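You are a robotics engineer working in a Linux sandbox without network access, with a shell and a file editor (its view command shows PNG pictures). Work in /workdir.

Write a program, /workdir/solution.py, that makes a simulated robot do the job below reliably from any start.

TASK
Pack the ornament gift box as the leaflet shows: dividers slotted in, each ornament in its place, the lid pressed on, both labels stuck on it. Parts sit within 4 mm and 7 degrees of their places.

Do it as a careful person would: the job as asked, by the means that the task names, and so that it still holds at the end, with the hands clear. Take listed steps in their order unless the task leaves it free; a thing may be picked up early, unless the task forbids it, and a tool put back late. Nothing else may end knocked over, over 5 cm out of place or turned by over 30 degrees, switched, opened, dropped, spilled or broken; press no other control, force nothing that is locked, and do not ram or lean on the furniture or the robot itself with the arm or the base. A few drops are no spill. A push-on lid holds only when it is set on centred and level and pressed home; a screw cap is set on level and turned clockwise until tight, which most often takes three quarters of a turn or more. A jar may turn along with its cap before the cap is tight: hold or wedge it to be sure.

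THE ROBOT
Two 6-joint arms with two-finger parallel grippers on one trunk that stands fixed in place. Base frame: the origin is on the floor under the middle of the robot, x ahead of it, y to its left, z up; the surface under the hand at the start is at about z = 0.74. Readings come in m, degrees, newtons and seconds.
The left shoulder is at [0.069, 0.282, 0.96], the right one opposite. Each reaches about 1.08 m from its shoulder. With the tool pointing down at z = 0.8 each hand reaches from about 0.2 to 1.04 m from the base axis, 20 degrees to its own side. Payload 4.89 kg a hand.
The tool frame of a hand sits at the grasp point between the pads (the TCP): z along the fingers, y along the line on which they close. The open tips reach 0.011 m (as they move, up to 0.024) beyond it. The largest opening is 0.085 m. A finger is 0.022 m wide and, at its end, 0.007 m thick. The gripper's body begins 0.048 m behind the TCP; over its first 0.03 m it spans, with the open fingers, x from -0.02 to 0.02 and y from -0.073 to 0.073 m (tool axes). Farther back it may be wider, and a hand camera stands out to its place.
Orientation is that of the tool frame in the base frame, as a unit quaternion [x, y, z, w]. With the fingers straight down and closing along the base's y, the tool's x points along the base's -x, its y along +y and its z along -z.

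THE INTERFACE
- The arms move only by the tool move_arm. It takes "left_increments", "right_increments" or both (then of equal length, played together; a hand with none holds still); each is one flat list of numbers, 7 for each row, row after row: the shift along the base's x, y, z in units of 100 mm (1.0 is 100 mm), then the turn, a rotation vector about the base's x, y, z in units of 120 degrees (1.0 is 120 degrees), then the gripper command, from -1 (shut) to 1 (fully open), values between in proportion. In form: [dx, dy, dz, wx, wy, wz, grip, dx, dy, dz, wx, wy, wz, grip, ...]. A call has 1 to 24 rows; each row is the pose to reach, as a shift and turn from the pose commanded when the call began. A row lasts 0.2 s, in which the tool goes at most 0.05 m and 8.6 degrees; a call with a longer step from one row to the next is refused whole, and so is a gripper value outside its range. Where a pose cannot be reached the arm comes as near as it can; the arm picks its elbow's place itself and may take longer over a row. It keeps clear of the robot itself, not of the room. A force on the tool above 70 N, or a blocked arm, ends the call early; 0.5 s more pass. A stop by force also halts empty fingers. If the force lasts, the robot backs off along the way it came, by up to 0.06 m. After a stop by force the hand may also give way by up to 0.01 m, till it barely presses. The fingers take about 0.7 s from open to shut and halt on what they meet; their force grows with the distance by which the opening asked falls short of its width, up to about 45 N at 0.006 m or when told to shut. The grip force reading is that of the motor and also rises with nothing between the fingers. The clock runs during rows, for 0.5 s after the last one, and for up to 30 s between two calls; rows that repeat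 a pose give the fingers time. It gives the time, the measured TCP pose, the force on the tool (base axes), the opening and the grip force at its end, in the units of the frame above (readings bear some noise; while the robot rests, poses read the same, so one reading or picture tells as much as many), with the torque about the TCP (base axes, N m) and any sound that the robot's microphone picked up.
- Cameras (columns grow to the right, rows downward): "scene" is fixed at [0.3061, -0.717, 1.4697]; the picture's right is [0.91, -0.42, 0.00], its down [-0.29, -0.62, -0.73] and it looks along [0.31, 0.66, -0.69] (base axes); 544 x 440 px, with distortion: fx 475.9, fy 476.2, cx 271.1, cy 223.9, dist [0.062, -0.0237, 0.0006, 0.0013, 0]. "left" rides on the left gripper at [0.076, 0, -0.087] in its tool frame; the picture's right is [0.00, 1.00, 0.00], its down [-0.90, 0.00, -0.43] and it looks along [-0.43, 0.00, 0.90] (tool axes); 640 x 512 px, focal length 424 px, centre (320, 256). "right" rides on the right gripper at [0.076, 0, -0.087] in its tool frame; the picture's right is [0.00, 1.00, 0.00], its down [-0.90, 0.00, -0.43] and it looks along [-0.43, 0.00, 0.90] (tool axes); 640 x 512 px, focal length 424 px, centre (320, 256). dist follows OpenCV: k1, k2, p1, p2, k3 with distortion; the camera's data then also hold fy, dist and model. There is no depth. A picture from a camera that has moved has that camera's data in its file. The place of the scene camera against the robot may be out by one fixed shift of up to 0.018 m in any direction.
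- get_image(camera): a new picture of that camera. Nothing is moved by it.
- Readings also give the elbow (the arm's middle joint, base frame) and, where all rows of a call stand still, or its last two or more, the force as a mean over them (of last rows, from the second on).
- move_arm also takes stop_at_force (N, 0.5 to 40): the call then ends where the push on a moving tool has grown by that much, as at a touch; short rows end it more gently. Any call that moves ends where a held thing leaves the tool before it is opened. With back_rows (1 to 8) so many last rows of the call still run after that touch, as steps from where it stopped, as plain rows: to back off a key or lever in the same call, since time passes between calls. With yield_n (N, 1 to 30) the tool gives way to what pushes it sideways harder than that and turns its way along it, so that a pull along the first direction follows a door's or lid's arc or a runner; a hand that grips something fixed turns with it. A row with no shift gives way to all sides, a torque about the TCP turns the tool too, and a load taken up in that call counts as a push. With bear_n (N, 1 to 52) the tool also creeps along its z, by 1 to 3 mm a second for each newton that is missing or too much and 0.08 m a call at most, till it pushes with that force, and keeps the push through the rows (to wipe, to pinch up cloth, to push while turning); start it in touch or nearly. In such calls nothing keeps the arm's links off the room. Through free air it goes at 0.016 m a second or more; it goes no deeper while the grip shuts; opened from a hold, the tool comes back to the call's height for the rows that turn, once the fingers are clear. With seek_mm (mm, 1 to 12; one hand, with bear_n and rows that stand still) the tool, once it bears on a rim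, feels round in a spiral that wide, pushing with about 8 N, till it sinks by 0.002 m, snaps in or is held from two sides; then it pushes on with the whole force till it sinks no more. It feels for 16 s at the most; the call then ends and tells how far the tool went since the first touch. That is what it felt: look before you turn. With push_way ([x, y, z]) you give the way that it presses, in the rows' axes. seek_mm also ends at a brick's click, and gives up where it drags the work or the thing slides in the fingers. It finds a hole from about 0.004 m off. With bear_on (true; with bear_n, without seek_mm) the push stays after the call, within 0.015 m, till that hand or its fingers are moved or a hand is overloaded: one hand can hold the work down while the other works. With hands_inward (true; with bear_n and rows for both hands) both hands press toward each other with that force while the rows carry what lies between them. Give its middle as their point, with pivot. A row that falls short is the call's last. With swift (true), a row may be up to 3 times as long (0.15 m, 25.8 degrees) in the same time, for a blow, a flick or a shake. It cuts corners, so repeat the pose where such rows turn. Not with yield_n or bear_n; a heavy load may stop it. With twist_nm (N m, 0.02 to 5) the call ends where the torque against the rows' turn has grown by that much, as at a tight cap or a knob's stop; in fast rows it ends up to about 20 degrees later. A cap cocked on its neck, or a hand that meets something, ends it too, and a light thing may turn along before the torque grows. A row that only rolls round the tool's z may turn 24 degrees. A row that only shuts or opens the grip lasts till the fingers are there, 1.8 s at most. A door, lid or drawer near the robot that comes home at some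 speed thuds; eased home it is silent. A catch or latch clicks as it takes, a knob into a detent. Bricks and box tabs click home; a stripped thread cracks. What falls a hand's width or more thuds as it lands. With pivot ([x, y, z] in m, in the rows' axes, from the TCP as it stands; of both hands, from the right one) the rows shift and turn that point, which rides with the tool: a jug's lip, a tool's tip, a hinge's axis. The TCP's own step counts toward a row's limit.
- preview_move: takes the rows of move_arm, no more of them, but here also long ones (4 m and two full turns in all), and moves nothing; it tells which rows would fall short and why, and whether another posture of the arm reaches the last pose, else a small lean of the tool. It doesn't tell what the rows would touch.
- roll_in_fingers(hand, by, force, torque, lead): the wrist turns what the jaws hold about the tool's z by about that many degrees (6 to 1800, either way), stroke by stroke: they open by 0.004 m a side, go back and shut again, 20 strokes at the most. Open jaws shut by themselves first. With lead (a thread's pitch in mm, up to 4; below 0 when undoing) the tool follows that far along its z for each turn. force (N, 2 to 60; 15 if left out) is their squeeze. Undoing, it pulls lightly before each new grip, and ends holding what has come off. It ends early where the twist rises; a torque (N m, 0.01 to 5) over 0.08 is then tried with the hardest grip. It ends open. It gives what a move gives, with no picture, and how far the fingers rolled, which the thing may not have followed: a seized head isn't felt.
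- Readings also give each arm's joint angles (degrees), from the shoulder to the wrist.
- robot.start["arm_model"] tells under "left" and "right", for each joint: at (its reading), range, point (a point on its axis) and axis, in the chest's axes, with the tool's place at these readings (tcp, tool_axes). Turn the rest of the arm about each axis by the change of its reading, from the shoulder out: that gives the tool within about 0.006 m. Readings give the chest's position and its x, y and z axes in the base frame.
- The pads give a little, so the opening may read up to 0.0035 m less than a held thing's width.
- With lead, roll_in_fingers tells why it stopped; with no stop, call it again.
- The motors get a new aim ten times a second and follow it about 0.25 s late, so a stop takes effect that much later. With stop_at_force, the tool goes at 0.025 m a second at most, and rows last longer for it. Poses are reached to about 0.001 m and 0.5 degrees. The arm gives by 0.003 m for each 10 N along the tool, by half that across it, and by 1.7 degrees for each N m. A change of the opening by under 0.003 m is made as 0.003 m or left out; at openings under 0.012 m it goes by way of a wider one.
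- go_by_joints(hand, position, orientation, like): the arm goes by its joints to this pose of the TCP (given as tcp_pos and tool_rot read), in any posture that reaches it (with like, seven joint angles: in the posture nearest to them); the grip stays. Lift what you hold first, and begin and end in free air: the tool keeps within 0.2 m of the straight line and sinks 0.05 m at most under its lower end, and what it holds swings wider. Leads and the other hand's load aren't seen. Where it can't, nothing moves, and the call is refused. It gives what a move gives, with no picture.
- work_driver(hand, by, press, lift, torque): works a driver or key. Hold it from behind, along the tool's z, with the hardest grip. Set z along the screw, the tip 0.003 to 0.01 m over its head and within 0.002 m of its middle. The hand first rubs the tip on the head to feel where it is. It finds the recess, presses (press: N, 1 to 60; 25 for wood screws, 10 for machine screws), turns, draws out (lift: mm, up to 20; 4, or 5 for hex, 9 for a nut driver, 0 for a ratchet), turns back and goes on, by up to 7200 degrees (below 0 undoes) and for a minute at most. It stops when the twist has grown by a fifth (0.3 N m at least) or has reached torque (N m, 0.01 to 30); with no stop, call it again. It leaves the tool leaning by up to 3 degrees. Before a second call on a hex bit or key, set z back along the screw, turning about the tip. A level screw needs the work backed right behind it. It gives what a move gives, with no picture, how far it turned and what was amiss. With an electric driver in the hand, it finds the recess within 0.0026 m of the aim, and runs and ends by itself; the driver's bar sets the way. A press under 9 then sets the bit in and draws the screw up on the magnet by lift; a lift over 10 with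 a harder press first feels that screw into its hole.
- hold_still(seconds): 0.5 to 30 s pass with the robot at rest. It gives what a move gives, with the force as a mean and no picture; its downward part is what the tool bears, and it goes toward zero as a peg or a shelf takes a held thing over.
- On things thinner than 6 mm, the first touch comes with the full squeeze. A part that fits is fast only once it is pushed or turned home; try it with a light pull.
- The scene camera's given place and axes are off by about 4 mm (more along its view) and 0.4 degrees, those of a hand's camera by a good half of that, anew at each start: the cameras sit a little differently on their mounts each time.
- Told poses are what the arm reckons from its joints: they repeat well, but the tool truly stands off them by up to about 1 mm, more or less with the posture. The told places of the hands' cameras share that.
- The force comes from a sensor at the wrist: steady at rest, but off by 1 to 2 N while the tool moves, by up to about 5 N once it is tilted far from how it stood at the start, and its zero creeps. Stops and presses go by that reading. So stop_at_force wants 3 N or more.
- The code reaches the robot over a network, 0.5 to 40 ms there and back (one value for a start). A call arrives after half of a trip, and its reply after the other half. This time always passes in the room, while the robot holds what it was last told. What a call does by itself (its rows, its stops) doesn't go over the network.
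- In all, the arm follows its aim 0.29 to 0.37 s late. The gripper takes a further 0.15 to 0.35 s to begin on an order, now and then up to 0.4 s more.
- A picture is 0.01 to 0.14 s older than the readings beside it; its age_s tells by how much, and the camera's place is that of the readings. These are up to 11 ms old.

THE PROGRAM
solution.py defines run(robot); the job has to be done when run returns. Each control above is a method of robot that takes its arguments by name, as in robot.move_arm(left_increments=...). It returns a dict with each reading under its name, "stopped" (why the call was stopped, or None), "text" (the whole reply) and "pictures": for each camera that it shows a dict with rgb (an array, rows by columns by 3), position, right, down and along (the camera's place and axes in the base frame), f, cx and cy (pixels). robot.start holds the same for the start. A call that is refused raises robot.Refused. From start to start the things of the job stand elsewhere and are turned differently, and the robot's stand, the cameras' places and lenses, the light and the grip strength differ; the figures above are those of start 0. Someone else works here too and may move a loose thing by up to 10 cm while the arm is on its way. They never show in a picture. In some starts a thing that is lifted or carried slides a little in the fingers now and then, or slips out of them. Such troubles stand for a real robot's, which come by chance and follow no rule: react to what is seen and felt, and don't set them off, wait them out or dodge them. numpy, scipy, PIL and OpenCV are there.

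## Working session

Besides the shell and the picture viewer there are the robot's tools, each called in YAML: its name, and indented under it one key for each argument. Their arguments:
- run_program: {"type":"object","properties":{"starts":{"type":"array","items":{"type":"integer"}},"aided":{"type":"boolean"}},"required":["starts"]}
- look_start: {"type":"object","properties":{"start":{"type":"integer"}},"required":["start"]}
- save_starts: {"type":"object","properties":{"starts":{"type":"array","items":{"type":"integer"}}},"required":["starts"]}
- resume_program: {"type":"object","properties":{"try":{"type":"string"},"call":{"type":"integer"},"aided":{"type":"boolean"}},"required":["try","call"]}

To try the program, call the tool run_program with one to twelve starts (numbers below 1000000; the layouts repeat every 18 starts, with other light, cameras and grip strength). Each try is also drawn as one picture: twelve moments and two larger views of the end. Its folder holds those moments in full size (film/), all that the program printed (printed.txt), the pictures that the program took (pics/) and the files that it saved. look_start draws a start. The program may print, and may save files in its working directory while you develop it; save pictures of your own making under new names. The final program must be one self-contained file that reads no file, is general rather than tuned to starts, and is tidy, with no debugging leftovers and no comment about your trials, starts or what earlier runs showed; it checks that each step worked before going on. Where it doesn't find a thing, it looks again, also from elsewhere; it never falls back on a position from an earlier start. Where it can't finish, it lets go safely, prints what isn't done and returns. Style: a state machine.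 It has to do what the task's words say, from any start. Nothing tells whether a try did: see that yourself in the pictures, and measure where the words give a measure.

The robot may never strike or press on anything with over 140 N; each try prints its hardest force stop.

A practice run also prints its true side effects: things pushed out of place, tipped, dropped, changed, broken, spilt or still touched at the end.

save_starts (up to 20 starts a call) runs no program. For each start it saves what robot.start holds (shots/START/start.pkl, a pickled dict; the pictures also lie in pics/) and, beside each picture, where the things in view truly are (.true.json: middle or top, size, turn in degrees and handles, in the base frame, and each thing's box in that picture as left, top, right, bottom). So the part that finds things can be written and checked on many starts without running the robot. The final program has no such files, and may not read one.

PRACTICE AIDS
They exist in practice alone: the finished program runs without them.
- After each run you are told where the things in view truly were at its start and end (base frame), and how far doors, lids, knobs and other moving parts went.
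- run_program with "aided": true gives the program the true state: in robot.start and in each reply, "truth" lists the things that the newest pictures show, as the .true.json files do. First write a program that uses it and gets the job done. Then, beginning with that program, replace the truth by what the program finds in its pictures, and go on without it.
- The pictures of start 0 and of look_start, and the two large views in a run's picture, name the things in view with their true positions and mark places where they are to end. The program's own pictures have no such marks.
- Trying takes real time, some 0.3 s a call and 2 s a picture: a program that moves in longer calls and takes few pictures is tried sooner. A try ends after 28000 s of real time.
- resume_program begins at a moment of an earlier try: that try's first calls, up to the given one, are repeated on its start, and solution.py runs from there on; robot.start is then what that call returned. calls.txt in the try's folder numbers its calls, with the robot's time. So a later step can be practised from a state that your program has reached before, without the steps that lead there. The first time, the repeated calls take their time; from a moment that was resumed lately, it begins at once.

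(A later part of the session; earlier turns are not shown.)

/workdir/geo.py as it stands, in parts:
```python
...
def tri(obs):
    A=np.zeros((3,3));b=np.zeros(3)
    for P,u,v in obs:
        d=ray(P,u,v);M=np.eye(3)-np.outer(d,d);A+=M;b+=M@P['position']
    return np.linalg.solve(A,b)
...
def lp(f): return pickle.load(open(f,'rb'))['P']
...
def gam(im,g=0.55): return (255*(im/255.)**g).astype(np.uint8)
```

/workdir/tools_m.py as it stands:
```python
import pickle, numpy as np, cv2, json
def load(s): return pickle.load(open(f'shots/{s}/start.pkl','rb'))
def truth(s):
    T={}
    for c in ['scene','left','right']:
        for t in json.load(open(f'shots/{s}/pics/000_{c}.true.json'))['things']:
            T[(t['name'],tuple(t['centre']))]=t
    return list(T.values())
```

```bash
cd /workdir; mkdir -p src; cat > src/10_geometry.py <<'E'
import itertools
from dataclasses import dataclass, replace

import cv2
import numpy as np
from scipy.optimize import least_squares
from scipy.spatial.transform import Rotation

MM = 0.001
UP = np.array([0.0, 0.0, 1.0])
TABLE = 0.74
FLOOR = TABLE + 0.003                       # inside of the tray
RIM = TABLE + 0.044
DOWNWARD = np.diag([-1.0, 1.0, -1.0])       # tool axes at yaw 0
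CAMERA_AT = np.array([0.076, 0.0, -0.087])  # in tool axes
CAMERA_ALONG = np.array([-0.431, 0.0, 0.902])


# ------------------------------------------------------------------ geometry

def turn(vector):
    """Rotation matrix of a rotation vector in degrees."""
    return Rotation.from_rotvec(vector, degrees=True).as_matrix()


def spin(yaw):
    return turn([0.0, 0.0, yaw])


def heading(yaw):
    return np.array([np.cos(np.radians(yaw)), np.sin(np.radians(yaw)), 0.0])


def bearing(vector):
    return float(np.degrees(np.arctan2(vector[1], vector[0])))


def wrap(angle, period=360.0):
    return (angle + period / 2) % period - period / 2


def length(vector):
    return float(np.linalg.norm(vector))


def flat(vector):
    return np.array([vector[0], vector[1], 0.0])


def at_height(point, z):
    return np.array([point[0], point[1], z])


@dataclass
class Frame:
    """Where a level thing stands: its origin and its turn about the vertical."""
    pos: np.ndarray
    yaw: float

    def place(self, local):
        return self.pos + np.asarray(local, float) @ spin(self.yaw).T

    def local(self, point):
        return (np.asarray(point) - self.pos) @ spin(self.yaw)

    def moved(self, change):
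        """Changed by (dx, dy, dyaw[, dz]), in millimetres and degrees."""
        dz = change[3] if len(change) > 3 else 0.0
        return Frame(self.pos + MM * np.array([change[0], change[1], dz]), self.yaw + change[2])


def tip_reach(opening):
    """How far the finger tips stand out beyond the TCP."""
    return float(np.interp(opening, [0.0, 0.02, 0.035, 0.05, 0.065, 0.085],
                           [0.024, 0.0238, 0.0227, 0.0207, 0.0176, 0.011]))


def corners(xs, ys, zs):
    return np.array(list(itertools.product(xs, ys, zs)), float)

E
cat > src/20_view.py <<'E'

# ------------------------------------------------------------------ pictures

class View:
    """A picture of a hand camera, with that camera's place."""

    def __init__(self, picture, opening, mount):
        self.rgb = picture["rgb"].astype(np.float32)
        self.f = picture["f"]
        self.centre = np.array([picture["cx"], picture["cy"]])
        self.told_pos = np.array(picture["position"], float)
        axes = np.column_stack([picture["right"], picture["down"], picture["along"]])
        self.told_axes = Rotation.from_matrix(axes).as_matrix()
        self.remount(mount)
        self.clear = self._beside_fingers(opening)
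        self.smooth = cv2.GaussianBlur(np.log(self.rgb + 20.0), (0, 0), 0.6)
        self._edge_maps = {}

    def remount(self, mount):
        """Applies the camera's error on its mount: shift (mm) and turn (degrees)."""
        self.pos = self.told_pos + self.told_axes @ mount[:3] * MM
        self.axes = self.told_axes @ turn(mount[3:])

    def _beside_fingers(self, opening):
        tool_to_camera = np.array([[0.0, 1.0, 0.0], [-0.902, 0.0, -0.431], CAMERA_ALONG])
        tip, half = tip_reach(opening), opening / 2
        pad = corners((-0.011, 0.011), (half, half + 0.013), (tip - 0.04, tip))
        links = np.vstack([corners((-0.014, 0.014), (half, half + 0.03), (tip - 0.04,)),
                           corners((-0.02, 0.02), (0.02, 0.07), (-0.07,))])
        hidden = np.zeros(self.rgb.shape[:2], np.uint8)
        for part, side in itertools.product((pad, links), (1, -1)):
            seen = (part * [1, side, 1] - CAMERA_AT) @ tool_to_camera.T
            pixels = self.centre + self.f * seen[:, :2] / seen[:, 2:]
            cv2.fillConvexPoly(hidden, cv2.convexHull(pixels.astype(np.int32)), 1)
        hidden = cv2.dilate(hidden, np.ones((25, 25), np.uint8))
        hidden[:3], hidden[-3:], hidden[:, :3], hidden[:, -3:] = 1, 1, 1, 1
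        return hidden == 0

    def project(self, points):
        seen = (np.asarray(points) - self.pos) @ self.axes
        return self.centre + self.f * seen[..., :2] / np.maximum(seen[..., 2:], 1e-3)

    def rays(self, pixels):
        offsets = (np.asarray(pixels, float) - self.centre) / self.f
        rays = np.concatenate([offsets, np.ones_like(offsets[..., :1])], -1) @ self.axes.T
        return rays / np.linalg.norm(rays, axis=-1, keepdims=True)

    def on_level(self, pixels, z):
        rays = self.rays(pixels)
        return self.pos + rays * (z - self.pos[2]) / np.minimum(rays[..., 2:], -1e-3)

    def lookup(self, image, pixels):
        """Values of the nearest pixels; outside the picture, those of its border."""
        columns = np.clip(np.rint(pixels[..., 0]), 0, image.shape[1] - 1).astype(int)
        rows = np.clip(np.rint(pixels[..., 1]), 0, image.shape[0] - 1).astype(int)
        return image[rows, columns]

    def sees(self, points):
        return self.lookup(self.clear, self.project(points))

    def sample(self, image, pixels):
        pixels = np.asarray(pixels, np.float32)
        grid = pixels.reshape(len(pixels), -1, 2)
        values = cv2.remap(image, grid[..., 0], grid[..., 1], cv2.INTER_LINEAR,
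                           borderMode=cv2.BORDER_REPLICATE)
        return values.reshape(pixels.shape[:-1] + image.shape[2:])

    def edge_maps(self, slack):
        """Edge strength (0 to 1) for eight directions, widened by `slack` pixels."""
        if slack not in self._edge_maps:
            gx = cv2.Sobel(self.smooth, cv2.CV_32F, 1, 0) / 8
            gy = cv2.Sobel(self.smooth, cv2.CV_32F, 0, 1) / 8
            maps = []
            for angle in np.arange(8) * np.pi / 8:
                c, s = np.float32(np.cos(angle)), np.float32(np.sin(angle))
                across = np.linalg.norm(c * gx + s * gy, axis=2)
                along = np.linalg.norm(c * gy - s * gx, axis=2)
                strength = np.maximum(across - 1.5 * along, 0) * self.clear
                strength = strength / (strength + 0.04)
                maps.append(cv2.dilate(strength, np.ones((2 * slack + 1,) * 2, np.uint8)))
            self._edge_maps[slack] = np.stack(maps)
        return self._edge_maps[slack]


class Outline:
    """Straight edges of a thing, as points along them in the thing's own frame."""

    def __init__(self, segments, spacing=0.005):
        points, tangents, numbers = [], [], []
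        for number, (start, end) in enumerate(np.asarray(segments, float)):
            count = max(2, int(length(end - start) / spacing))
            shares = (np.arange(count) + 0.5) / count
            points.append(start + shares[:, None] * (end - start))
            tangents.append(np.tile((end - start) / length(end - start), (count, 1)))
            numbers.append(np.full(count, number))
        self.points, self.tangents = np.vstack(points), np.vstack(tangents)
        self.segment = np.concatenate(numbers)

    def in_view(self, view, frame):
        """Pixels of the points and the edges' normals there."""
        pixels = view.project(frame.place(self.points))
        along = view.project(frame.place(self.points + MM * self.tangents)) - pixels
        along /= np.linalg.norm(along, axis=1, keepdims=True) + 1e-9
        return pixels, along[:, ::-1] * [-1, 1]


def rectangle(half_x, half_y, z, centre=(0.0, 0.0)):
    ring = np.array([(-1, -1), (1, -1), (1, 1), (-1, 1), (-1, -1)]) * [half_x, half_y] + centre
    return [((*a, z), (*b, z)) for a, b in zip(ring, ring[1:])]


def span(half, step):
    count = int(round(half / step))
    return np.arange(-count, count + 1) * step


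def search_outline(views, outline, spots, yaws, step):
    """The frame, out of these spots and yaws, in which the outline lies best on edges."""
    best = (-1.0, None)
    middle = spots.mean(0)
    for yaw in yaws:
        total, weight = 0.0, 0.0
        points = spots[:, None] + outline.points @ spin(yaw).T
        for view in views:
            normals = outline.in_view(view, Frame(middle, yaw))[1]
            bins = np.rint(np.arctan2(normals[:, 1], normals[:, 0]) * 8 / np.pi).astype(int) % 8
            maps = view.edge_maps(int(0.7 * step * view.f / length(middle - view.pos)))
            pixels = view.project(points)
            columns = np.clip(np.rint(pixels[..., 0]), 0, maps.shape[2] - 1).astype(int)
            rows = np.clip(np.rint(pixels[..., 1]), 0, maps.shape[1] - 1).astype(int)
            clear = view.clear[rows, columns]
            total = total + (maps[bins, rows, columns] * clear).sum(1)
            weight = weight + 0.3 * len(bins) + 0.7 * clear.sum(1)
        score = total / weight
        if score.max() > best[0]:
            best = (float(score.max()), Frame(spots[score.argmax()], float(yaw)))
    return best


def home_in(views, outline, frame, reach, yaw_reach):
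    """Searches round a frame in ever finer steps."""
    radius = np.linalg.norm(outline.points[:, :2], axis=1).max()
    while True:
        step = max(reach / 6, 0.0004)
        yaw_step = np.degrees(step / radius)
        spots = frame.pos + corners(span(reach, step), span(reach, step), (0.0,))
        score, frame = search_outline(views, outline, spots, frame.yaw + span(yaw_reach, yaw_step), step)
        if step <= 0.0006:
            return score, frame
        reach, yaw_reach = 2 * step, 2 * yaw_step


def measure_edges(view, outline, frame, window=1.5):
    """The nearest edge at each point of an outline: indices, pixels and normals."""
    pixels, normals = outline.in_view(view, frame)
    steps = span(window + 1.0, 0.25)
    tangents = normals[:, ::-1] * [1, -1]
    grid = (pixels[:, None, None] + steps[:, None, None] * normals[:, None, None]
            + span(3, 1)[:, None] * tangents[:, None, None])
    profile = view.sample(np.exp(view.smooth), grid).mean(2)
    slope = np.linalg.norm(profile[:, 4:] - profile[:, :-4], axis=2) / profile.mean((1, 2))[:, None]
    peak = slope.argmax(1)
    inner = np.clip(peak, 1, slope.shape[1] - 2)
    before, top, after = (slope[np.arange(len(peak)), inner + k] for k in (-1, 0, 1))
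    offset = steps[inner + 2] + 0.125 * (after - before) / (2 * top - before - after + 1e-6)
    good = (peak == inner) & (top > 0.03) & view.lookup(view.clear, pixels)
    return np.flatnonzero(good), (pixels + offset[:, None] * normals)[good], normals[good]


def misfit(view, outline, frame, measured):
    index, pixels, normals = measured
    return ((view.project(frame.place(outline.points[index])) - pixels) * normals).sum(1)


def fit_outline(views, outline, frame, height_sigma=0.01, measure=measure_edges):
    """Fits a frame to the edges near it. Also gives the share of the outline that agrees."""
    for _ in range(2):
        found = [measure(view, outline, frame) for view in views]

        def errors(change):
            parts = [misfit(v, outline, frame.moved(change), m) for v, m in zip(views, found)]
            return np.concatenate(parts + [0.02 * change[:3], [change[3] / height_sigma]])

        result = least_squares(errors, np.zeros(4), loss="soft_l1", f_scale=0.3)
        frame = frame.moved(result.x)
    visible = sum(view.sees(frame.place(outline.points)).sum() for view in views)
    agreeing = (np.abs(result.fun[:-4]) < 0.7).sum()
    return agreeing / max(visible, 0.5 * len(outline.points)), frame


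def calibrate(views, outline, frames):
    """A camera's error on its mount, from views of one thing and its rough frame in each."""
    frame, mount = frames[0], np.zeros(6)
    for _ in range(3):
        found = [measure_edges(v, outline, f) for v, f in zip(views, frames)]

        def errors(x):
            for view in views:
                view.remount(x[:6])
            parts = [misfit(v, outline, frame.moved(x[6:]), m) for v, m in zip(views, found)]
            return np.concatenate(parts + [x[:3] / 4.0, x[3:6] / 0.2])

        result = least_squares(errors, np.r_[mount, 0, 0, 0], loss="soft_l1", f_scale=0.3)
        mount, frame = result.x[:6], frame.moved(result.x[6:])
        errors(np.r_[mount, 0, 0, 0])
        frames = [frame] * len(views)
    return mount, frame, float(np.median(np.abs(result.fun)))

E
cat > build.sh <<'E'
cat src/*.py > core.py
E
cat > t_cal.py <<'E'
from core import *
from geo import lp
from tools_m import truth
import time
np.set_printoptions(precision=2,suppress=True,linewidth=200)
TR=Outline(rectangle(.112,.082,0)+rectangle(.109,.079,0))
for s in range(9):
    t=truth(s)[0]; F=Frame(at_height(t['centre'],RIM),t['yaw'])
    for h in ('left','right'):
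        t0=time.time()
        V=[View(lp(f'runs/007_start{s}/pic_{h}T{i}.pkl'),0.085,np.zeros(6)) for i in range(4)]
        Fs=[home_in([v],TR,F,0.008,2) for v in V]
        Ff=[fit_outline([v],TR,f[1],2.0) for v,f in zip(V,Fs)]
        m,f,e=calibrate(V,TR,[f[1] for f in Ff])
        G=[fit_outline([v],TR,f) for v in V]
        print(s,h[0],np.array([x[0] for x in Ff]),m,(f.pos-F.pos)[:2]*1000,round(f.yaw-F.yaw,2),round(e,2),'|',np.array([(g[1].pos-f.pos)[:2]*1000 for g in G]).ravel(),round(time.time()-t0,1))
E
sh build.sh; python3 t_cal.py
```

```text
0 l [0.87 0.79 0.75 0.74] [ 2.62  1.79  0.48  0.26 -0.09  0.04] [ 0.54 -0.22] -0.44 0.18 | [ 0.08 -0.15 -0.03  0.01 -0.11  0.05  0.11  0.05] 1.0
0 r [0.65 0.51 0.62 0.56] [-4.34  2.64 -5.55  0.83  0.69 -0.35] [-0.14  0.85] 0.36 0.32 | [-0.    0.22  0.59 -0.01  0.71 -0.18 -0.01 -0.1 ] 0.9
1 l [0.91 0.87 0.87 0.99] [-2.17 -1.92 -0.44 -0.28  0.35 -0.31] [-0.88  0.34] 0.42 0.18 | [-0.07 -0.11  0.01  0.04 -0.02  0.16  0.06 -0.08] 0.9
1 r [0.91 0.95 0.96 0.9 ] [ 0.64 -3.05  0.31 -0.44  0.13  0.  ] [-1.56  0.38] 0.06 0.21 | [ 0.02 -0.06 -0.11 -0.03  0.03  0.04  0.03  0.01] 0.9
2 l [0.86 0.98 0.81 0.91] [ 1.98 -0.74 -0.04 -0.26  0.1   0.1 ] [-0.04 -0.01] -0.18 0.22 | [-0.1  -0.01 -0.05  0.08  0.09  0.02  0.01 -0.05] 0.9
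2 r [0.88 0.98 0.87 0.93] [ 3.25  2.07  0.67 -0.04  0.21 -0.05] [-1.11 -0.83] -0.15 0.15 | [ 0.04  0.11  0.02 -0.07  0.04 -0.05 -0.14  0.04] 1.0
3 l [0.95 0.95 0.9  0.94] [-1.42 -1.75 -0.36 -0.15 -0.11  0.02] [-0.06 -0.19] -0.27 0.22 | [ 0.   -0.   -0.03  0.04  0.01 -0.02 -0.   -0.01] 1.0
3 r [0.81 0.71 0.78 0.87] [ 0.44 -3.04 -0.96 -0.17 -0.    0.13] [ 0.31 -1.19] -0.33 0.17 | [ 0.01 -0.03 -0.15 -0.11  0.06  0.06  0.02 -0.01] 1.0
4 l [0.89 0.92 0.85 0.9 ] [-0.11  0.29  0.81 -0.29  0.44 -0.05] [-0.14  0.21] 0.42 0.23 | [ 0.03  0.02 -0.11  0.03  0.06 -0.03 -0.    0.02] 1.0
4 r [0.73 1.   0.64 0.77] [ 4.96 -1.46 -0.59 -0.09 -0.73  0.8 ] [-0.21  1.7 ] -0.9 0.27 | [ 0.08  0.01 -0.34  0.13 -0.01 -0.02  0.5   0.57] 1.0
5 l [0.61 0.86 0.67 0.67] [ 2.97  3.51  0.27  0.15 -0.42  0.23] [-0.23  0.88] -0.22 0.49 | [ 0.56  0.53  0.06 -0.26 -0.16 -0.15 -0.09  0.1 ] 1.0
5 r [0.89 0.86 0.83 0.89] [-0.48  0.52 -0.34  0.19  0.13  0.02] [0.07 1.25] 0.44 0.15 | [-0.   -0.04  0.05  0.09 -0.08  0.01  0.04 -0.01] 0.9
6 l [0.85 0.75 0.84 0.87] [-1.11  1.43  0.63 -0.    0.06 -0.01] [-0.05 -0.62] 0.41 0.12 | [ 0.02 -0.05 -0.1   0.03 -0.03  0.01  0.07  0.01] 0.9
6 r [0.84 0.75 0.55 0.77] [-1.34  0.09  0.22  0.2  -0.12 -2.05] [ 0.97 -1.79] 2.09 0.33 | [ 0.12 -0.    0.03  0.04 -0.39  0.24  0.2   0.06] 0.9
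7 l [0.67 0.56 0.59 0.74] [-1.05 -1.5   0.14 -0.03  0.38 -0.68] [-0.56  1.85] 0.6 0.22 | [-0.08  0.   -0.02  0.02  0.04  0.07 -0.   -0.13] 0.9
7 r [0.92 0.93 0.96 0.97] [-0.27  1.39  1.05 -0.28  0.19 -0.36] [-0.9  -0.19] 0.13 0.26 | [-0.09 -0.27 -0.12  0.03  0.03  0.22  0.12 -0.11] 0.9
8 l [0.83 0.84 0.75 0.9 ] [-0.69 -5.14 -1.44 -0.37  0.62 -0.29] [ 1.01 -0.83] 0.48 0.15 | [ 0.01 -0.04 -0.15  0.06  0.02 -0.    0.04 -0.01] 0.9
8 r [0.93 0.99 0.95 0.99] [ 0.9  -0.7   0.52 -0.44  0.28 -0.25] [0.25 0.28] 0.1 0.2 | [-0.03  0.01 -0.12 -0.11  0.11  0.08 -0.02 -0.01] 0.9
```

```bash
cd /workdir; cat > t_cal2.py <<'E'
from core import *
from geo import lp,gam
from tools_m import truth
TR=Outline(rectangle(.112,.082,0)+rectangle(.109,.079,0))
ims=[]
for s,h,i in ((0,'right',1),(6,'right',2),(5,'left',0),(7,'left',1)):
    t=truth(s)[0]; F=Frame(at_height(t['centre'],RIM),t['yaw'])
    P=lp(f'runs/007_start{s}/pic_{h}T{i}.pkl'); v=View(P,0.085,np.zeros(6))
    sc,f=home_in([v],TR,F,0.008,2); q,f=fit_outline([v],TR,f,2.0)
    m=measure_edges(v,TR,f); e=misfit(v,TR,f,m)
    im=cv2.resize(gam(P['rgb'][:,:,::-1],0.7)*(0.6+0.4*v.clear[...,None]),None,fx=1.5,fy=1.5,interpolation=cv2.INTER_CUBIC).astype(np.uint8)
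    for p in v.project(f.place(TR.points)): cv2.circle(im,tuple(((p+.5)*1.5-.5).round().astype(int)),0,(255,0,0))
    for p,x in zip(m[1],e): cv2.circle(im,tuple(((p+.5)*1.5-.5).round().astype(int)),1,(0,255,0) if abs(x)<.7 else (0,0,255))
    print(s,f.pos-F.pos,[round(float(np.median(e[TR.segment[m[0]]==k])),2) for k in range(8)])
    ims.append(im[60:680])
cv2.imwrite('tmp/a.png',np.vstack([np.hstack(ims[:2]),np.hstack(ims[2:])]))
E
python3 t_cal2.py 2>&1 | grep -v -i warn
```

```text
  return _methods._mean(a, axis=axis, dtype=dtype,
  ret = ret.dtype.type(ret / rcount)
0 [ 0.00120127  0.00086916 -0.00331933] [0.21, nan, nan, 0.13, -0.1, 0.05, nan, -0.11]
6 [-0.00110503 -0.00062474  0.00056043] [0.29, 1.17, -0.31, 0.72, -0.61, 0.82, -0.19, 0.03]
5 [1.36618764e-03 4.45718346e-03 9.40986339e-05] [-0.16, -1.11, -0.38, 0.26, -0.09, 0.22, -0.53, 0.1]
7 [-1.27713741e-04 -4.63796535e-05 -6.83902546e-04] [0.1, 0.05, 1.16, 0.15, -0.16, nan, nan, -0.09]
```

View /workdir/tmp/a.png

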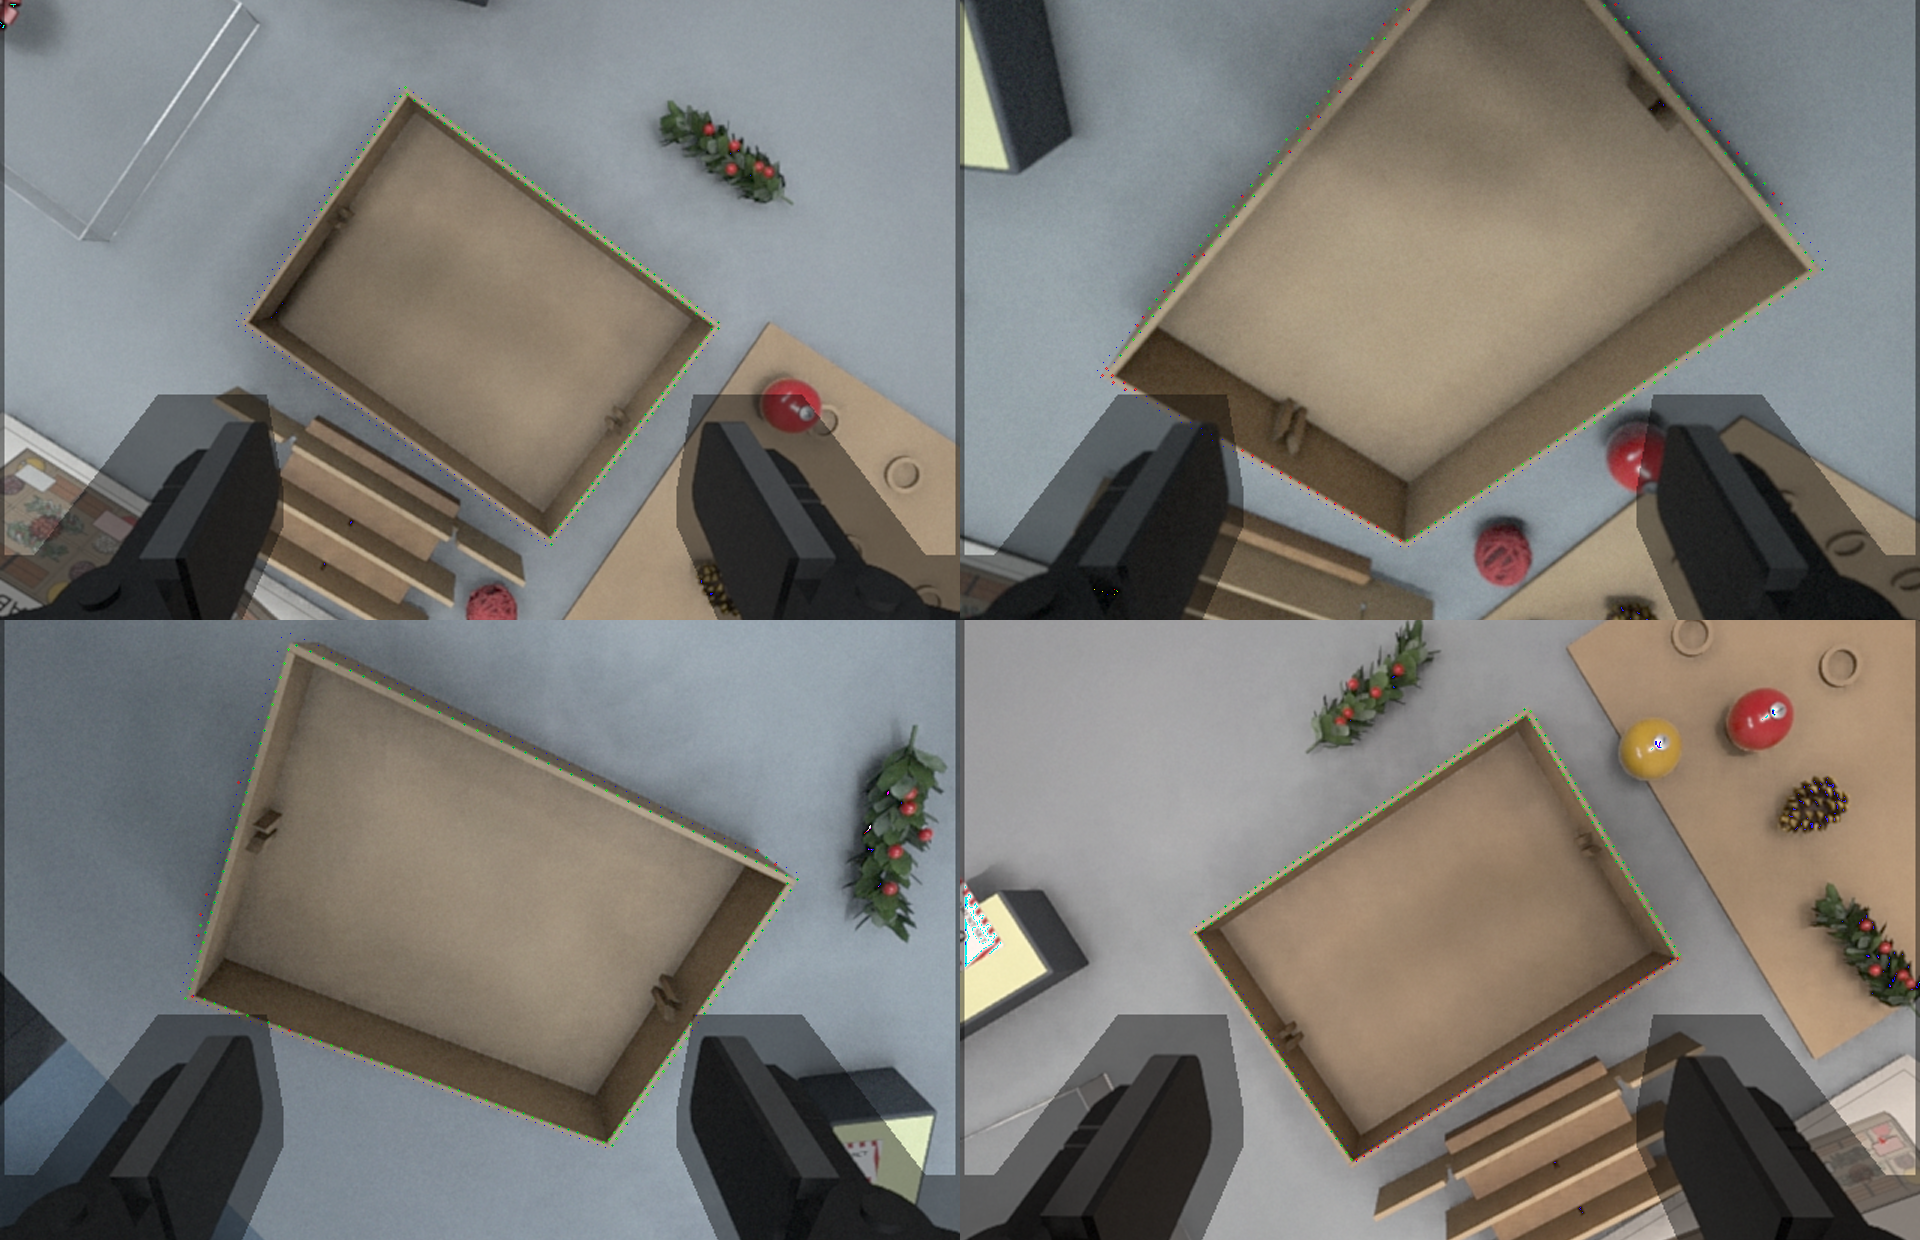

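```bash
cd /workdir; python3 - <<'E'
s=open('src/20_view.py').read()
i=s.index('    def edge_maps')
s=s[:i].rstrip()+'\n'
s=s.replace('''        self.smooth = cv2.GaussianBlur(np.log(self.rgb + 20.0), (0, 0), 0.6)
        self._edge_maps = {}
''','''        self.smooth = cv2.GaussianBlur(self.rgb, (0, 0), 0.7)
''')
open('src/20_view.py','w').write(s)
E
cat > src/25_outline.py <<'E'

# ------------------------------------------------------------------ fitting outlines

WARMER = np.array([1.0, 0.0, -1.0])
LIGHTER = np.array([0.33, 0.34, 0.33])


@dataclass
class Edge:
    """A straight edge. Seen from above, its left side exceeds its right side in `cue`.
    With `facing`, it shows only to a camera that stands on that side of it."""
    start: tuple
    end: tuple
    cue: np.ndarray
    facing: tuple = (0.0, 0.0, 0.0)


class Outline:
    """The edges of a thing, as points along them in the thing's own frame."""

    def __init__(self, edges, spacing=0.005):
        rows = []
        for edge in edges:
            start, run = np.array(edge.start, float), np.subtract(edge.end, edge.start)
            count = max(2, int(length(run) / spacing))
            rows += [np.r_[start + run * (k + 0.5) / count, run / length(run), edge.cue, edge.facing]
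                     for k in range(count)]
        self.points, self.tangents, self.cues, self.facing = np.hsplit(np.array(rows), 4)

    def in_view(self, view, spots, yaw):
        """For the thing at each spot: pixels, leftward normals and what can be seen."""
        axes = spin(yaw).T
        points = np.asarray(spots)[..., None, :] + self.points @ axes
        pixels = view.project(points)
        along = view.project(points + MM * self.tangents @ axes) - pixels
        along /= np.linalg.norm(along, axis=-1, keepdims=True) + 1e-9
        shown = ((view.pos - points) * (self.facing @ axes)).sum(-1) >= 0
        return pixels, along[..., ::-1] * [1, -1], shown, shown & view.lookup(view.clear, pixels)


def sides(half_x, half_y, z, middle=(0.0, 0.0)):
    """Start, end and outward direction of a level rectangle's sides, anticlockwise."""
    ring = np.array([(-1, -1), (1, -1), (1, 1), (-1, 1), (-1, -1)]) * [half_x, half_y] + middle
    outward = np.array([(0, -1, 0), (1, 0, 0), (0, 1, 0), (-1, 0, 0)], float)
    return [((*a, z), (*b, z), out) for a, b, out in zip(ring, ring[1:], outward)]


def span(half, step):
    count = int(round(half / step))
    return np.arange(-count, count + 1) * step


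def search_outline(views, outline, spots, yaws, step):
    """The score and frame, out of these spots and yaws, at which the outline shows best."""
    best = (-np.inf, None)
    for yaw in yaws:
        total, weight = 0.0, 0.0
        for view in views:
            pixels, normals, shown, seen = outline.in_view(view, spots, yaw)
            offset = normals * max(1.5, step * view.f / length(spots.mean(0) - view.pos))
            left, right = (view.sample(view.smooth, pixels + k * offset) for k in (1, -1))
            contrast = ((left - right) * outline.cues).sum(-1) / (20 + (left + right).mean(-1) / 2)
            total = total + (contrast / (np.abs(contrast) + 0.15) * seen).sum(1)
            weight = weight + 0.3 * shown.sum(1) + 0.7 * seen.sum(1)
        score = total / np.maximum(weight, 1)
        if score.max() > best[0]:
            best = (float(score.max()), Frame(spots[score.argmax()], float(yaw)))
    return best


def home_in(views, outline, frame, reach, yaw_reach, finest=0.0006):
    """Searches round a frame in ever finer steps."""
    radius = np.linalg.norm(outline.points[:, :2], axis=1).max()
    while True:
        step = max(reach / 6, finest)
        yaw_step = np.degrees(step / radius)
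        spots = frame.pos + corners(span(reach, step), span(reach, step), (0.0,))
        score, frame = search_outline(views, outline, spots, frame.yaw + span(yaw_reach, yaw_step), step)
        if step <= finest:
            return score, frame
        reach, yaw_reach = 2 * step, min(2 * yaw_step, yaw_reach)


def measure_edges(view, outline, frame, window=2.5):
    """The nearest edge at each point of an outline: indices, pixels and normals."""
    pixels, normals, _, seen = outline.in_view(view, frame.pos, frame.yaw)
    steps = span(window + 0.75, 0.25)
    tangents = normals[:, ::-1] * [1, -1]
    grid = (pixels[:, None, None] + steps[:, None, None] * normals[:, None, None]
            + span(3, 1)[:, None] * tangents[:, None, None])
    colours = view.sample(view.smooth, grid).mean(2)
    profile = (colours * outline.cues[:, None]).sum(2) / (20 + colours.mean((1, 2)))[:, None]
    slope = profile[:, 6:] - profile[:, :-6]
    peak = slope.argmax(1)
    inner = np.clip(peak, 1, slope.shape[1] - 2)
    before, top, after = (slope[np.arange(len(peak)), inner + k] for k in (-1, 0, 1))
    offset = steps[inner + 3] + 0.125 * (after - before) / (2 * top - before - after + 1e-6)
    good = seen & (peak == inner) & (top > 0.04)
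    return np.flatnonzero(good), (pixels + offset[:, None] * normals)[good], normals[good]


def misfit(view, outline, frame, measured):
    index, pixels, normals = measured
    return ((view.project(frame.place(outline.points[index])) - pixels) * normals).sum(1)


def fit_outline(views, outline, frame, free_height=False, measure=measure_edges):
    """Fits a frame to the edges near it: the share of the outline that agrees, and the frame."""
    stiffness = np.array([0.05, 0.05, 0.05, 0.3 if free_height else 100.0])
    for _ in range(2):
        found = [measure(view, outline, frame) for view in views]

        def errors(change):
            parts = [misfit(v, outline, frame.moved(change), m) for v, m in zip(views, found)]
            return np.concatenate(parts + [stiffness * change])

        result = least_squares(errors, np.zeros(4), loss="soft_l1", f_scale=0.3)
        frame = frame.moved(result.x)
    shown, seen = np.sum([[mask.sum() for mask in outline.in_view(view, frame.pos, frame.yaw)[2:]]
                          for view in views], 0)
    return (np.abs(result.fun[:-4]) < 0.8).sum() / max(seen, 0.5 * shown, 1), frame


def calibrate(views, outline, frames):
    """A camera's error on its mount, from views of one thing and its rough frame in each."""
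    frame, mount = frames[0], np.zeros(6)
    for _ in range(3):
        found = [measure_edges(v, outline, f) for v, f in zip(views, frames)]

        def errors(x):
            for view in views:
                view.remount(x[:6])
            parts = [misfit(v, outline, frame.moved(x[6:]), m) for v, m in zip(views, found)]
            return np.concatenate(parts + [np.repeat(x[:6] / [6, 6, 6, 0.6, 0.6, 0.6], 16)])

        result = least_squares(errors, np.r_[mount, 0, 0, 0], loss="soft_l1", f_scale=0.3)
        mount, frame = result.x[:6], frame.moved(result.x[6:])
        errors(np.r_[mount, 0, 0, 0])
        frames = [frame] * len(views)
    return mount, frame, float(np.median(np.abs(result.fun[:-96])))


TRAY_SHAPE = ([Edge(a, b, WARMER, -out) for a, b, out in sides(0.112, 0.082, 0.0)]
              + [Edge(a, b, WARMER, out) for a, b, out in sides(0.112, 0.082, TABLE - RIM)])
TRAY_ROUGH = Outline(TRAY_SHAPE, 0.016)
TRAY_FINE = Outline(TRAY_SHAPE[:4]
                    + [Edge(a, b, LIGHTER, out) for a, b, out in sides(0.112, 0.082, 0.0)]
                    + [Edge(a, b, -LIGHTER, -out) for a, b, out in sides(0.109, 0.079, 0.0)])

E
cat > t_cal.py <<'E'
from core import *
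from geo import lp
from tools_m import truth
import time
np.set_printoptions(precision=2,suppress=True,linewidth=200)
TR=TRAY_FINE
for s in range(9):
    t=truth(s)[0]; F=Frame(at_height(t['centre'],RIM),t['yaw'])
    for h in ('left','right'):
        t0=time.time()
        V=[View(lp(f'runs/007_start{s}/pic_{h}T{i}.pkl'),0.085,np.zeros(6)) for i in range(4)]
        Fs=[home_in([v],TR,F,0.008,2) for v in V]
        Ff=[fit_outline([v],TR,f[1],True) for v,f in zip(V,Fs)]
        m,f,e=calibrate(V,TR,[f[1] for f in Ff])
        G=[fit_outline([v],TR,f) for v in V]
        E=np.concatenate([misfit(v,TR,f,measure_edges(v,TR,f)) for v in V]); I=np.concatenate([measure_edges(v,TR,f)[0] for v in V])
        k=len(TR.points); g=np.where(I<152,0,np.where(I<304,1,2))
        print(s,h[0],np.array([x[0] for x in Ff]),m,(f.pos-F.pos)[:2]*1000,round(f.yaw-F.yaw,2),round(e,2),'|',np.abs([(g[1].pos-f.pos)[:2]*1000 for g in G]).max().round(2),np.array([np.median(E[g==j]) for j in range(3)]),round(time.time()-t0,1))
E
sh build.sh; python3 t_cal.py 2>&1 | grep -v -e ret -e _mean
```

```text
0 l [1.   1.   0.93 0.98] [ 2.46  1.81  0.47  0.24 -0.05  0.07] [ 0.62 -0.13] -0.46 0.14 | 0.12 [ 0.05  0.26 -0.1 ] 1.0
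0 r [0.6  1.   0.61 0.49] [-0.1   1.49 -8.66  0.29 -0.16  0.09] [-0.03  0.78] -0.33 0.14 | 0.12 [ 0.02 -0.   -0.13] 0.9
1 l [1.   1.   0.88 0.98] [-2.15 -1.9  -0.34 -0.3   0.35 -0.22] [-0.86  0.38] 0.32 0.16 | 0.18 [ 0.04 -0.35 -0.03] 0.9
1 r [0.99 1.   0.95 1.  ] [ 0.81 -3.05  0.33 -0.44  0.11  0.05] [-1.57  0.47] 0.01 0.14 | 0.21 [-0.01 -0.07  0.01] 0.9
2 l [1. 1. 1. 1.] [ 2.1  -0.97  0.12 -0.29  0.07 -0.01] [-0.09 -0.05] -0.1 0.15 | 0.11 [-0.02  0.13  0.04] 0.9
2 r [1.   1.   1.   0.93] [ 3.17  2.16  0.71 -0.03  0.22 -0.03] [-1.09 -0.79] -0.17 0.13 | 0.11 [ 0.06 -0.05  0.  ] 0.9
3 l [0.99 1.   1.   1.  ] [-1.08 -2.18 -0.25 -0.22 -0.16  0.02] [-0.07 -0.16] -0.29 0.06 | 0.05 [-0.03 -0.04  0.07] 0.9
3 r [0.99 1.   1.   1.  ] [ 0.46 -2.99 -0.85 -0.17 -0.01  0.09] [ 0.35 -1.17] -0.3 0.17 | 0.17 [ 0.17 -0.15 -0.05] 0.9
4 l [1.   1.   0.99 0.99] [-0.08  0.15  0.81 -0.3   0.43 -0.04] [-0.2   0.24] 0.41 0.13 | 0.16 [ 0.04 -0.02  0.05] 0.9
4 r [1.   1.   0.62 1.  ] [-1.29  1.2  -0.25  0.33  0.2  -0.11] [0.23 1.67] 0.28 0.21 | 0.51 [-0.04 -0.05  0.02] 0.9
5 l [1.   1.   0.61 0.65] [ 0.51 -2.85  0.02 -0.54  0.09 -0.03] [0.79 0.21] 0.23 0.29 | 0.68 [0.1  0.05 0.05] 0.9
5 r [0.99 1.   1.   1.  ] [-0.39  0.41 -0.35  0.17  0.11  0.01] [0.07 1.27] 0.44 0.15 | 0.12 [ 0.09 -0.03 -0.11] 0.9
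6 l [1. 1. 1. 1.] [-1.37  1.25  0.68 -0.04  0.1  -0.  ] [-0.05 -0.61] 0.4 0.09 | 0.09 [ 0.09 -0.02 -0.03] 0.9
6 r [0.99 1.   0.98 1.  ] [-1.17 -4.48 -0.55 -0.53  0.01 -0.15] [ 0.89 -0.36] 0.31 0.34 | 0.37 [ 0.21 -0.07 -0.08] 0.9
7 l [1.   1.   0.56 0.98] [-1.07  2.95  0.29  0.47  0.37 -0.14] [0.77 0.34] 0.11 0.26 | 0.28 [ 0.    0.22 -0.18] 0.9
7 r [0.99 1.   0.97 1.  ] [-0.03  1.    1.26 -0.34  0.13 -0.21] [-0.82 -0.21] -0.03 0.13 | 0.25 [-0.03  0.1   0.03] 0.8
8 l [0.98 0.99 0.87 0.96] [-0.29 -4.83 -1.37 -0.32  0.54 -0.14] [ 0.98 -0.91] 0.29 0.19 | 0.28 [ 0.12  0.1  -0.16] 0.8
8 r [1.   1.   0.77 1.  ] [ 1.12 -0.91  0.64 -0.46  0.24 -0.15] [0.22 0.28] -0.02 0.17 | 0.18 [-0.01  0.01  0.07] 0.8
```

```bash
cd /workdir; cat > viz.py <<'E'
from core import *
from geo import lp,gam
def overlay(v,O,f,measure=None,sc=1.5):
    measure=measure or measure_edges
    m=measure(v,O,f); e=misfit(v,O,f,m)
    im=np.clip(cv2.resize(gam(v.rgb[:,:,::-1],0.7)*(0.6+0.4*v.clear[...,None]),None,fx=sc,fy=sc,interpolation=cv2.INTER_CUBIC),0,255).astype(np.uint8)
    px,_,_,seen=O.in_view(v,f.pos,f.yaw)
    for p in px[seen]: cv2.circle(im,tuple(((p+.5)*sc-.5).round().astype(int)),1,(255,0,0),-1)
    for p,x in zip(m[1],e): cv2.circle(im,tuple(((p+.5)*sc-.5).round().astype(int)),1,(0,255,0) if abs(x)<.8 else (0,0,255),-1)
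    return im
def sheet(ims,n,f='tmp/a.png'):
    ims=list(ims)
    while len(ims)%n: ims.append(ims[0]*0)
    cv2.imwrite(f,np.vstack([np.hstack(ims[i:i+n]) for i in range(0,len(ims),n)]))
E
cat > t_cal2.py <<'E'
from viz import *
from tools_m import truth
TR=TRAY_FINE
ims=[]
for s,h,i in ((5,'left',2),(5,'left',3),(7,'left',2),(6,'right',2)):
    t=truth(s)[0]; F=Frame(at_height(t['centre'],RIM),t['yaw'])
    P=lp(f'runs/007_start{s}/pic_{h}T{i}.pkl'); v=View(P,0.085,np.zeros(6))
    sc,f=home_in([v],TR,F,0.008,2); q,f=fit_outline([v],TR,f,True)
    print(s,f.pos-F.pos,P['age_s'])
    ims.append(overlay(v,TR,f,sc=1.25))
sheet(ims,2)
E
python3 t_cal2.py 2>&1 | grep -v -i warn
```

```text
5 [-0.00403008  0.00152272  0.00022681] 0.079
5 [-0.0022234  -0.00108425  0.00036742] 0.097
7 [0.00194025 0.00087029 0.00136722] 0.116
6 [ 0.002117    0.00183302 -0.00258499] 0.081
```

View /workdir/tmp/a.png

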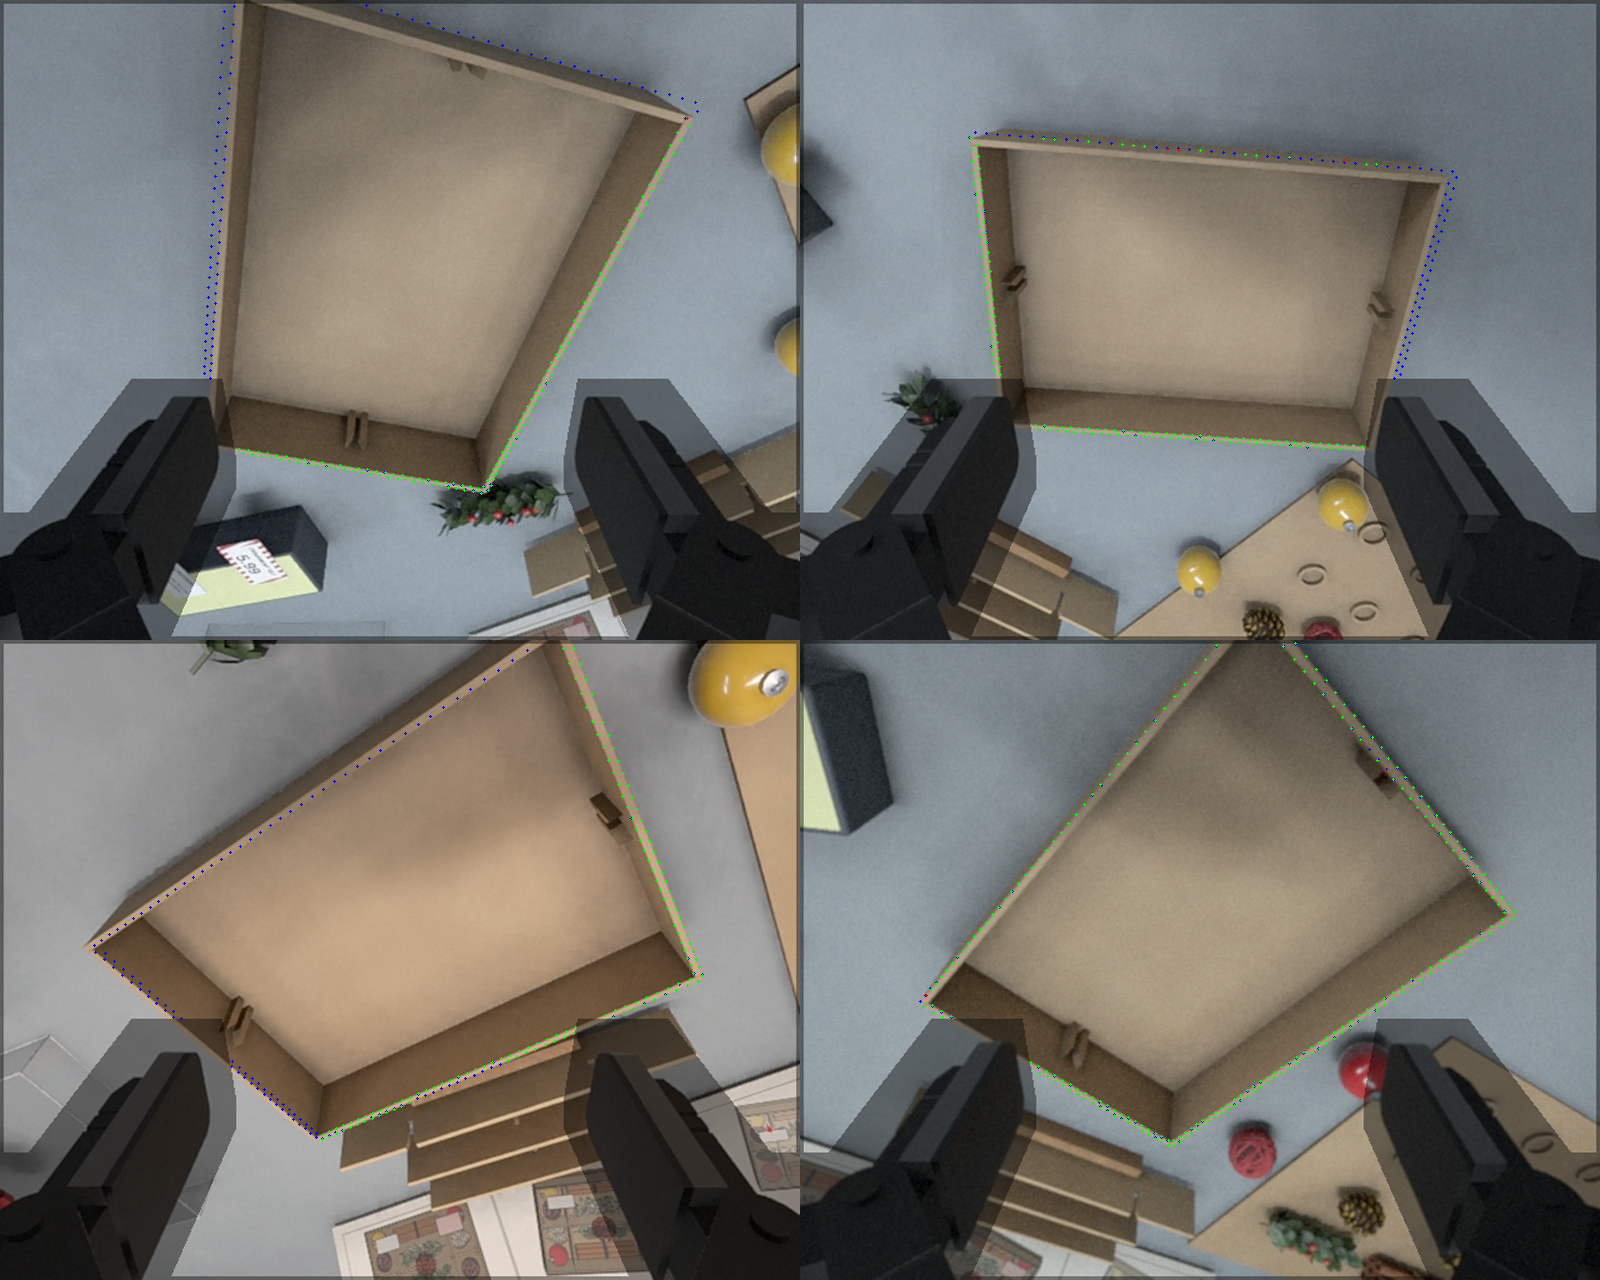

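```bash
cd /workdir; python3 - <<'E'
s=open('src/25_outline.py').read()
s=s.replace('''def calibrate(views, outline, frames):
    """A camera's error on its mount, from views of one thing and its rough frame in each."""
    frame, mount = frames[0], np.zeros(6)
''','''def fit_at_any_depth(view, outline, frame):
    """The frame in which a camera that is not yet calibrated sees an outline."""
    ray = (frame.pos - view.pos) / length(frame.pos - view.pos)
    tries = [home_in([view], outline, Frame(frame.pos + depth * ray, frame.yaw), 0.012, 3.0, 0.001)
             for depth in span(0.015, 0.003)]
    return fit_outline([view], outline, max(tries, key=lambda t: t[0])[1], free_height=True)


def calibrate(views, outline, frames):
    """A camera's error on its mount, from views of one thing and its rough frame in each."""
    frame, mount = Frame(at_height(frames[0].pos, RIM), frames[0].yaw), np.zeros(6)
''').replace('[6, 6, 6, 0.6, 0.6, 0.6]','[6, 6, 15, 0.6, 0.6, 0.6]')
open('src/25_outline.py','w').write(s)
s=open('t_cal.py').read()
s=s.replace('''        Fs=[home_in([v],TR,F,0.008,2) for v in V]
        Ff=[fit_outline([v],TR,f[1],True) for v,f in zip(V,Fs)]
''','''        Ff=[fit_at_any_depth(v,TR,F) for v in V]
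''').replace("        G=[","        M[s,h]=m\n        G=[").replace("TR=TRAY_FINE","TR=TRAY_FINE;M={}")+"import pickle; pickle.dump(M,open('mounts.pkl','wb'))\n"
open('t_cal.py','w').write(s)
E
sh build.sh; python3 t_cal.py 2>&1 | grep -v -e ret -e _mean
```

```text
0 l [1.   1.   0.93 0.98] [ 2.74 -0.65  2.48 -0.05 -0.1   0.01] [ 0.61 -0.16] -0.42 0.15 | 0.16 [ 0.07  0.13 -0.06] 8.6
0 r [0.99 1.   0.93 1.  ] [-0.15  0.43 -7.88  0.16 -0.15  0.1 ] [-0.05  0.79] -0.34 0.1 | 0.06 [ 0.04 -0.01 -0.11] 8.0
1 l [1.   1.   0.88 0.98] [-2.15 -1.86 -0.38 -0.29  0.35 -0.22] [-0.86  0.38] 0.32 0.16 | 0.18 [ 0.05 -0.35 -0.03] 7.4
1 r [0.99 1.   0.95 1.  ] [ 0.97 -1.11 -1.23 -0.22  0.08  0.02] [-1.54  0.44] 0.02 0.13 | 0.29 [-0.02 -0.02 -0.04] 7.1
2 l [1. 1. 1. 1.] [ 2.04  0.79 -1.03 -0.05  0.07  0.03] [-0.1  -0.08] -0.14 0.11 | 0.05 [0.01 0.1  0.05] 7.5
2 r [1.   1.   1.   0.93] [ 3.16  2.14  0.72 -0.03  0.22 -0.03] [-1.09 -0.79] -0.17 0.13 | 0.11 [ 0.06 -0.04 -0.  ] 7.2
3 l [0.99 1.   1.   1.  ] [-1.07 -2.11 -0.31 -0.21 -0.16  0.02] [-0.07 -0.16] -0.28 0.06 | 0.04 [-0.04 -0.03  0.07] 7.6
3 r [0.98 1.   1.   1.  ] [ 0.61 -0.56 -2.53  0.15 -0.04  0.07] [ 0.41 -1.18] -0.3 0.12 | 0.04 [ 0.14 -0.09 -0.09] 7.0
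4 l [1.   1.   0.99 0.99] [-0.12  1.44 -0.22 -0.15  0.44 -0.04] [-0.19  0.23] 0.41 0.1 | 0.08 [ 0.01 -0.07  0.06] 7.1
4 r [1. 1. 1. 1.] [-0.63 -2.18  2.75 -0.05  0.09 -0.26] [0.18 1.72] 0.4 0.09 | 0.11 [-0.    0.06  0.03] 6.9
5 l [1. 1. 1. 1.] [ 1.31  0.13 -3.41 -0.28 -0.05 -0.03] [0.82 0.22] 0.2 0.14 | 0.15 [ 0.07 -0.05  0.  ] 7.2
5 r [0.99 1.   1.   1.  ] [-0.36 -0.26  0.21  0.09  0.1   0.02] [0.06 1.26] 0.43 0.13 | 0.06 [ 0.11 -0.04 -0.1 ] 6.9
6 l [1. 1. 1. 1.] [-1.42  1.67  0.33  0.01  0.11  0.01] [-0.05 -0.62] 0.39 0.08 | 0.06 [ 0.06 -0.04 -0.04] 7.6
6 r [0.99 1.   0.98 1.  ] [-1.23  0.12 -3.67  0.08  0.03 -0.21] [ 0.92 -0.26] 0.37 0.16 | 0.08 [ 0.14 -0.1  -0.14] 7.1
7 l [1.   1.   0.94 0.98] [-0.5  -1.77  3.84 -0.12  0.28 -0.29] [0.75 0.35] 0.19 0.13 | 0.11 [ 0.07  0.01 -0.04] 7.4
7 r [0.99 1.   0.97 1.  ] [-0.05  2.2   0.28 -0.2   0.13 -0.25] [-0.81 -0.22] 0.01 0.1 | 0.17 [-0.06  0.14  0.01] 7.2
8 l [0.98 0.99 0.87 0.96] [-0.42 -2.4  -3.32 -0.02  0.56 -0.13] [ 0.98 -0.95] 0.28 0.18 | 0.11 [ 0.13  0.1  -0.18] 7.4
8 r [1.   1.   0.98 1.  ] [ 1.35  0.88 -0.81 -0.24  0.21 -0.24] [0.23 0.31] 0.06 0.1 | 0.06 [-0.02 -0.03  0.06] 7.0
```

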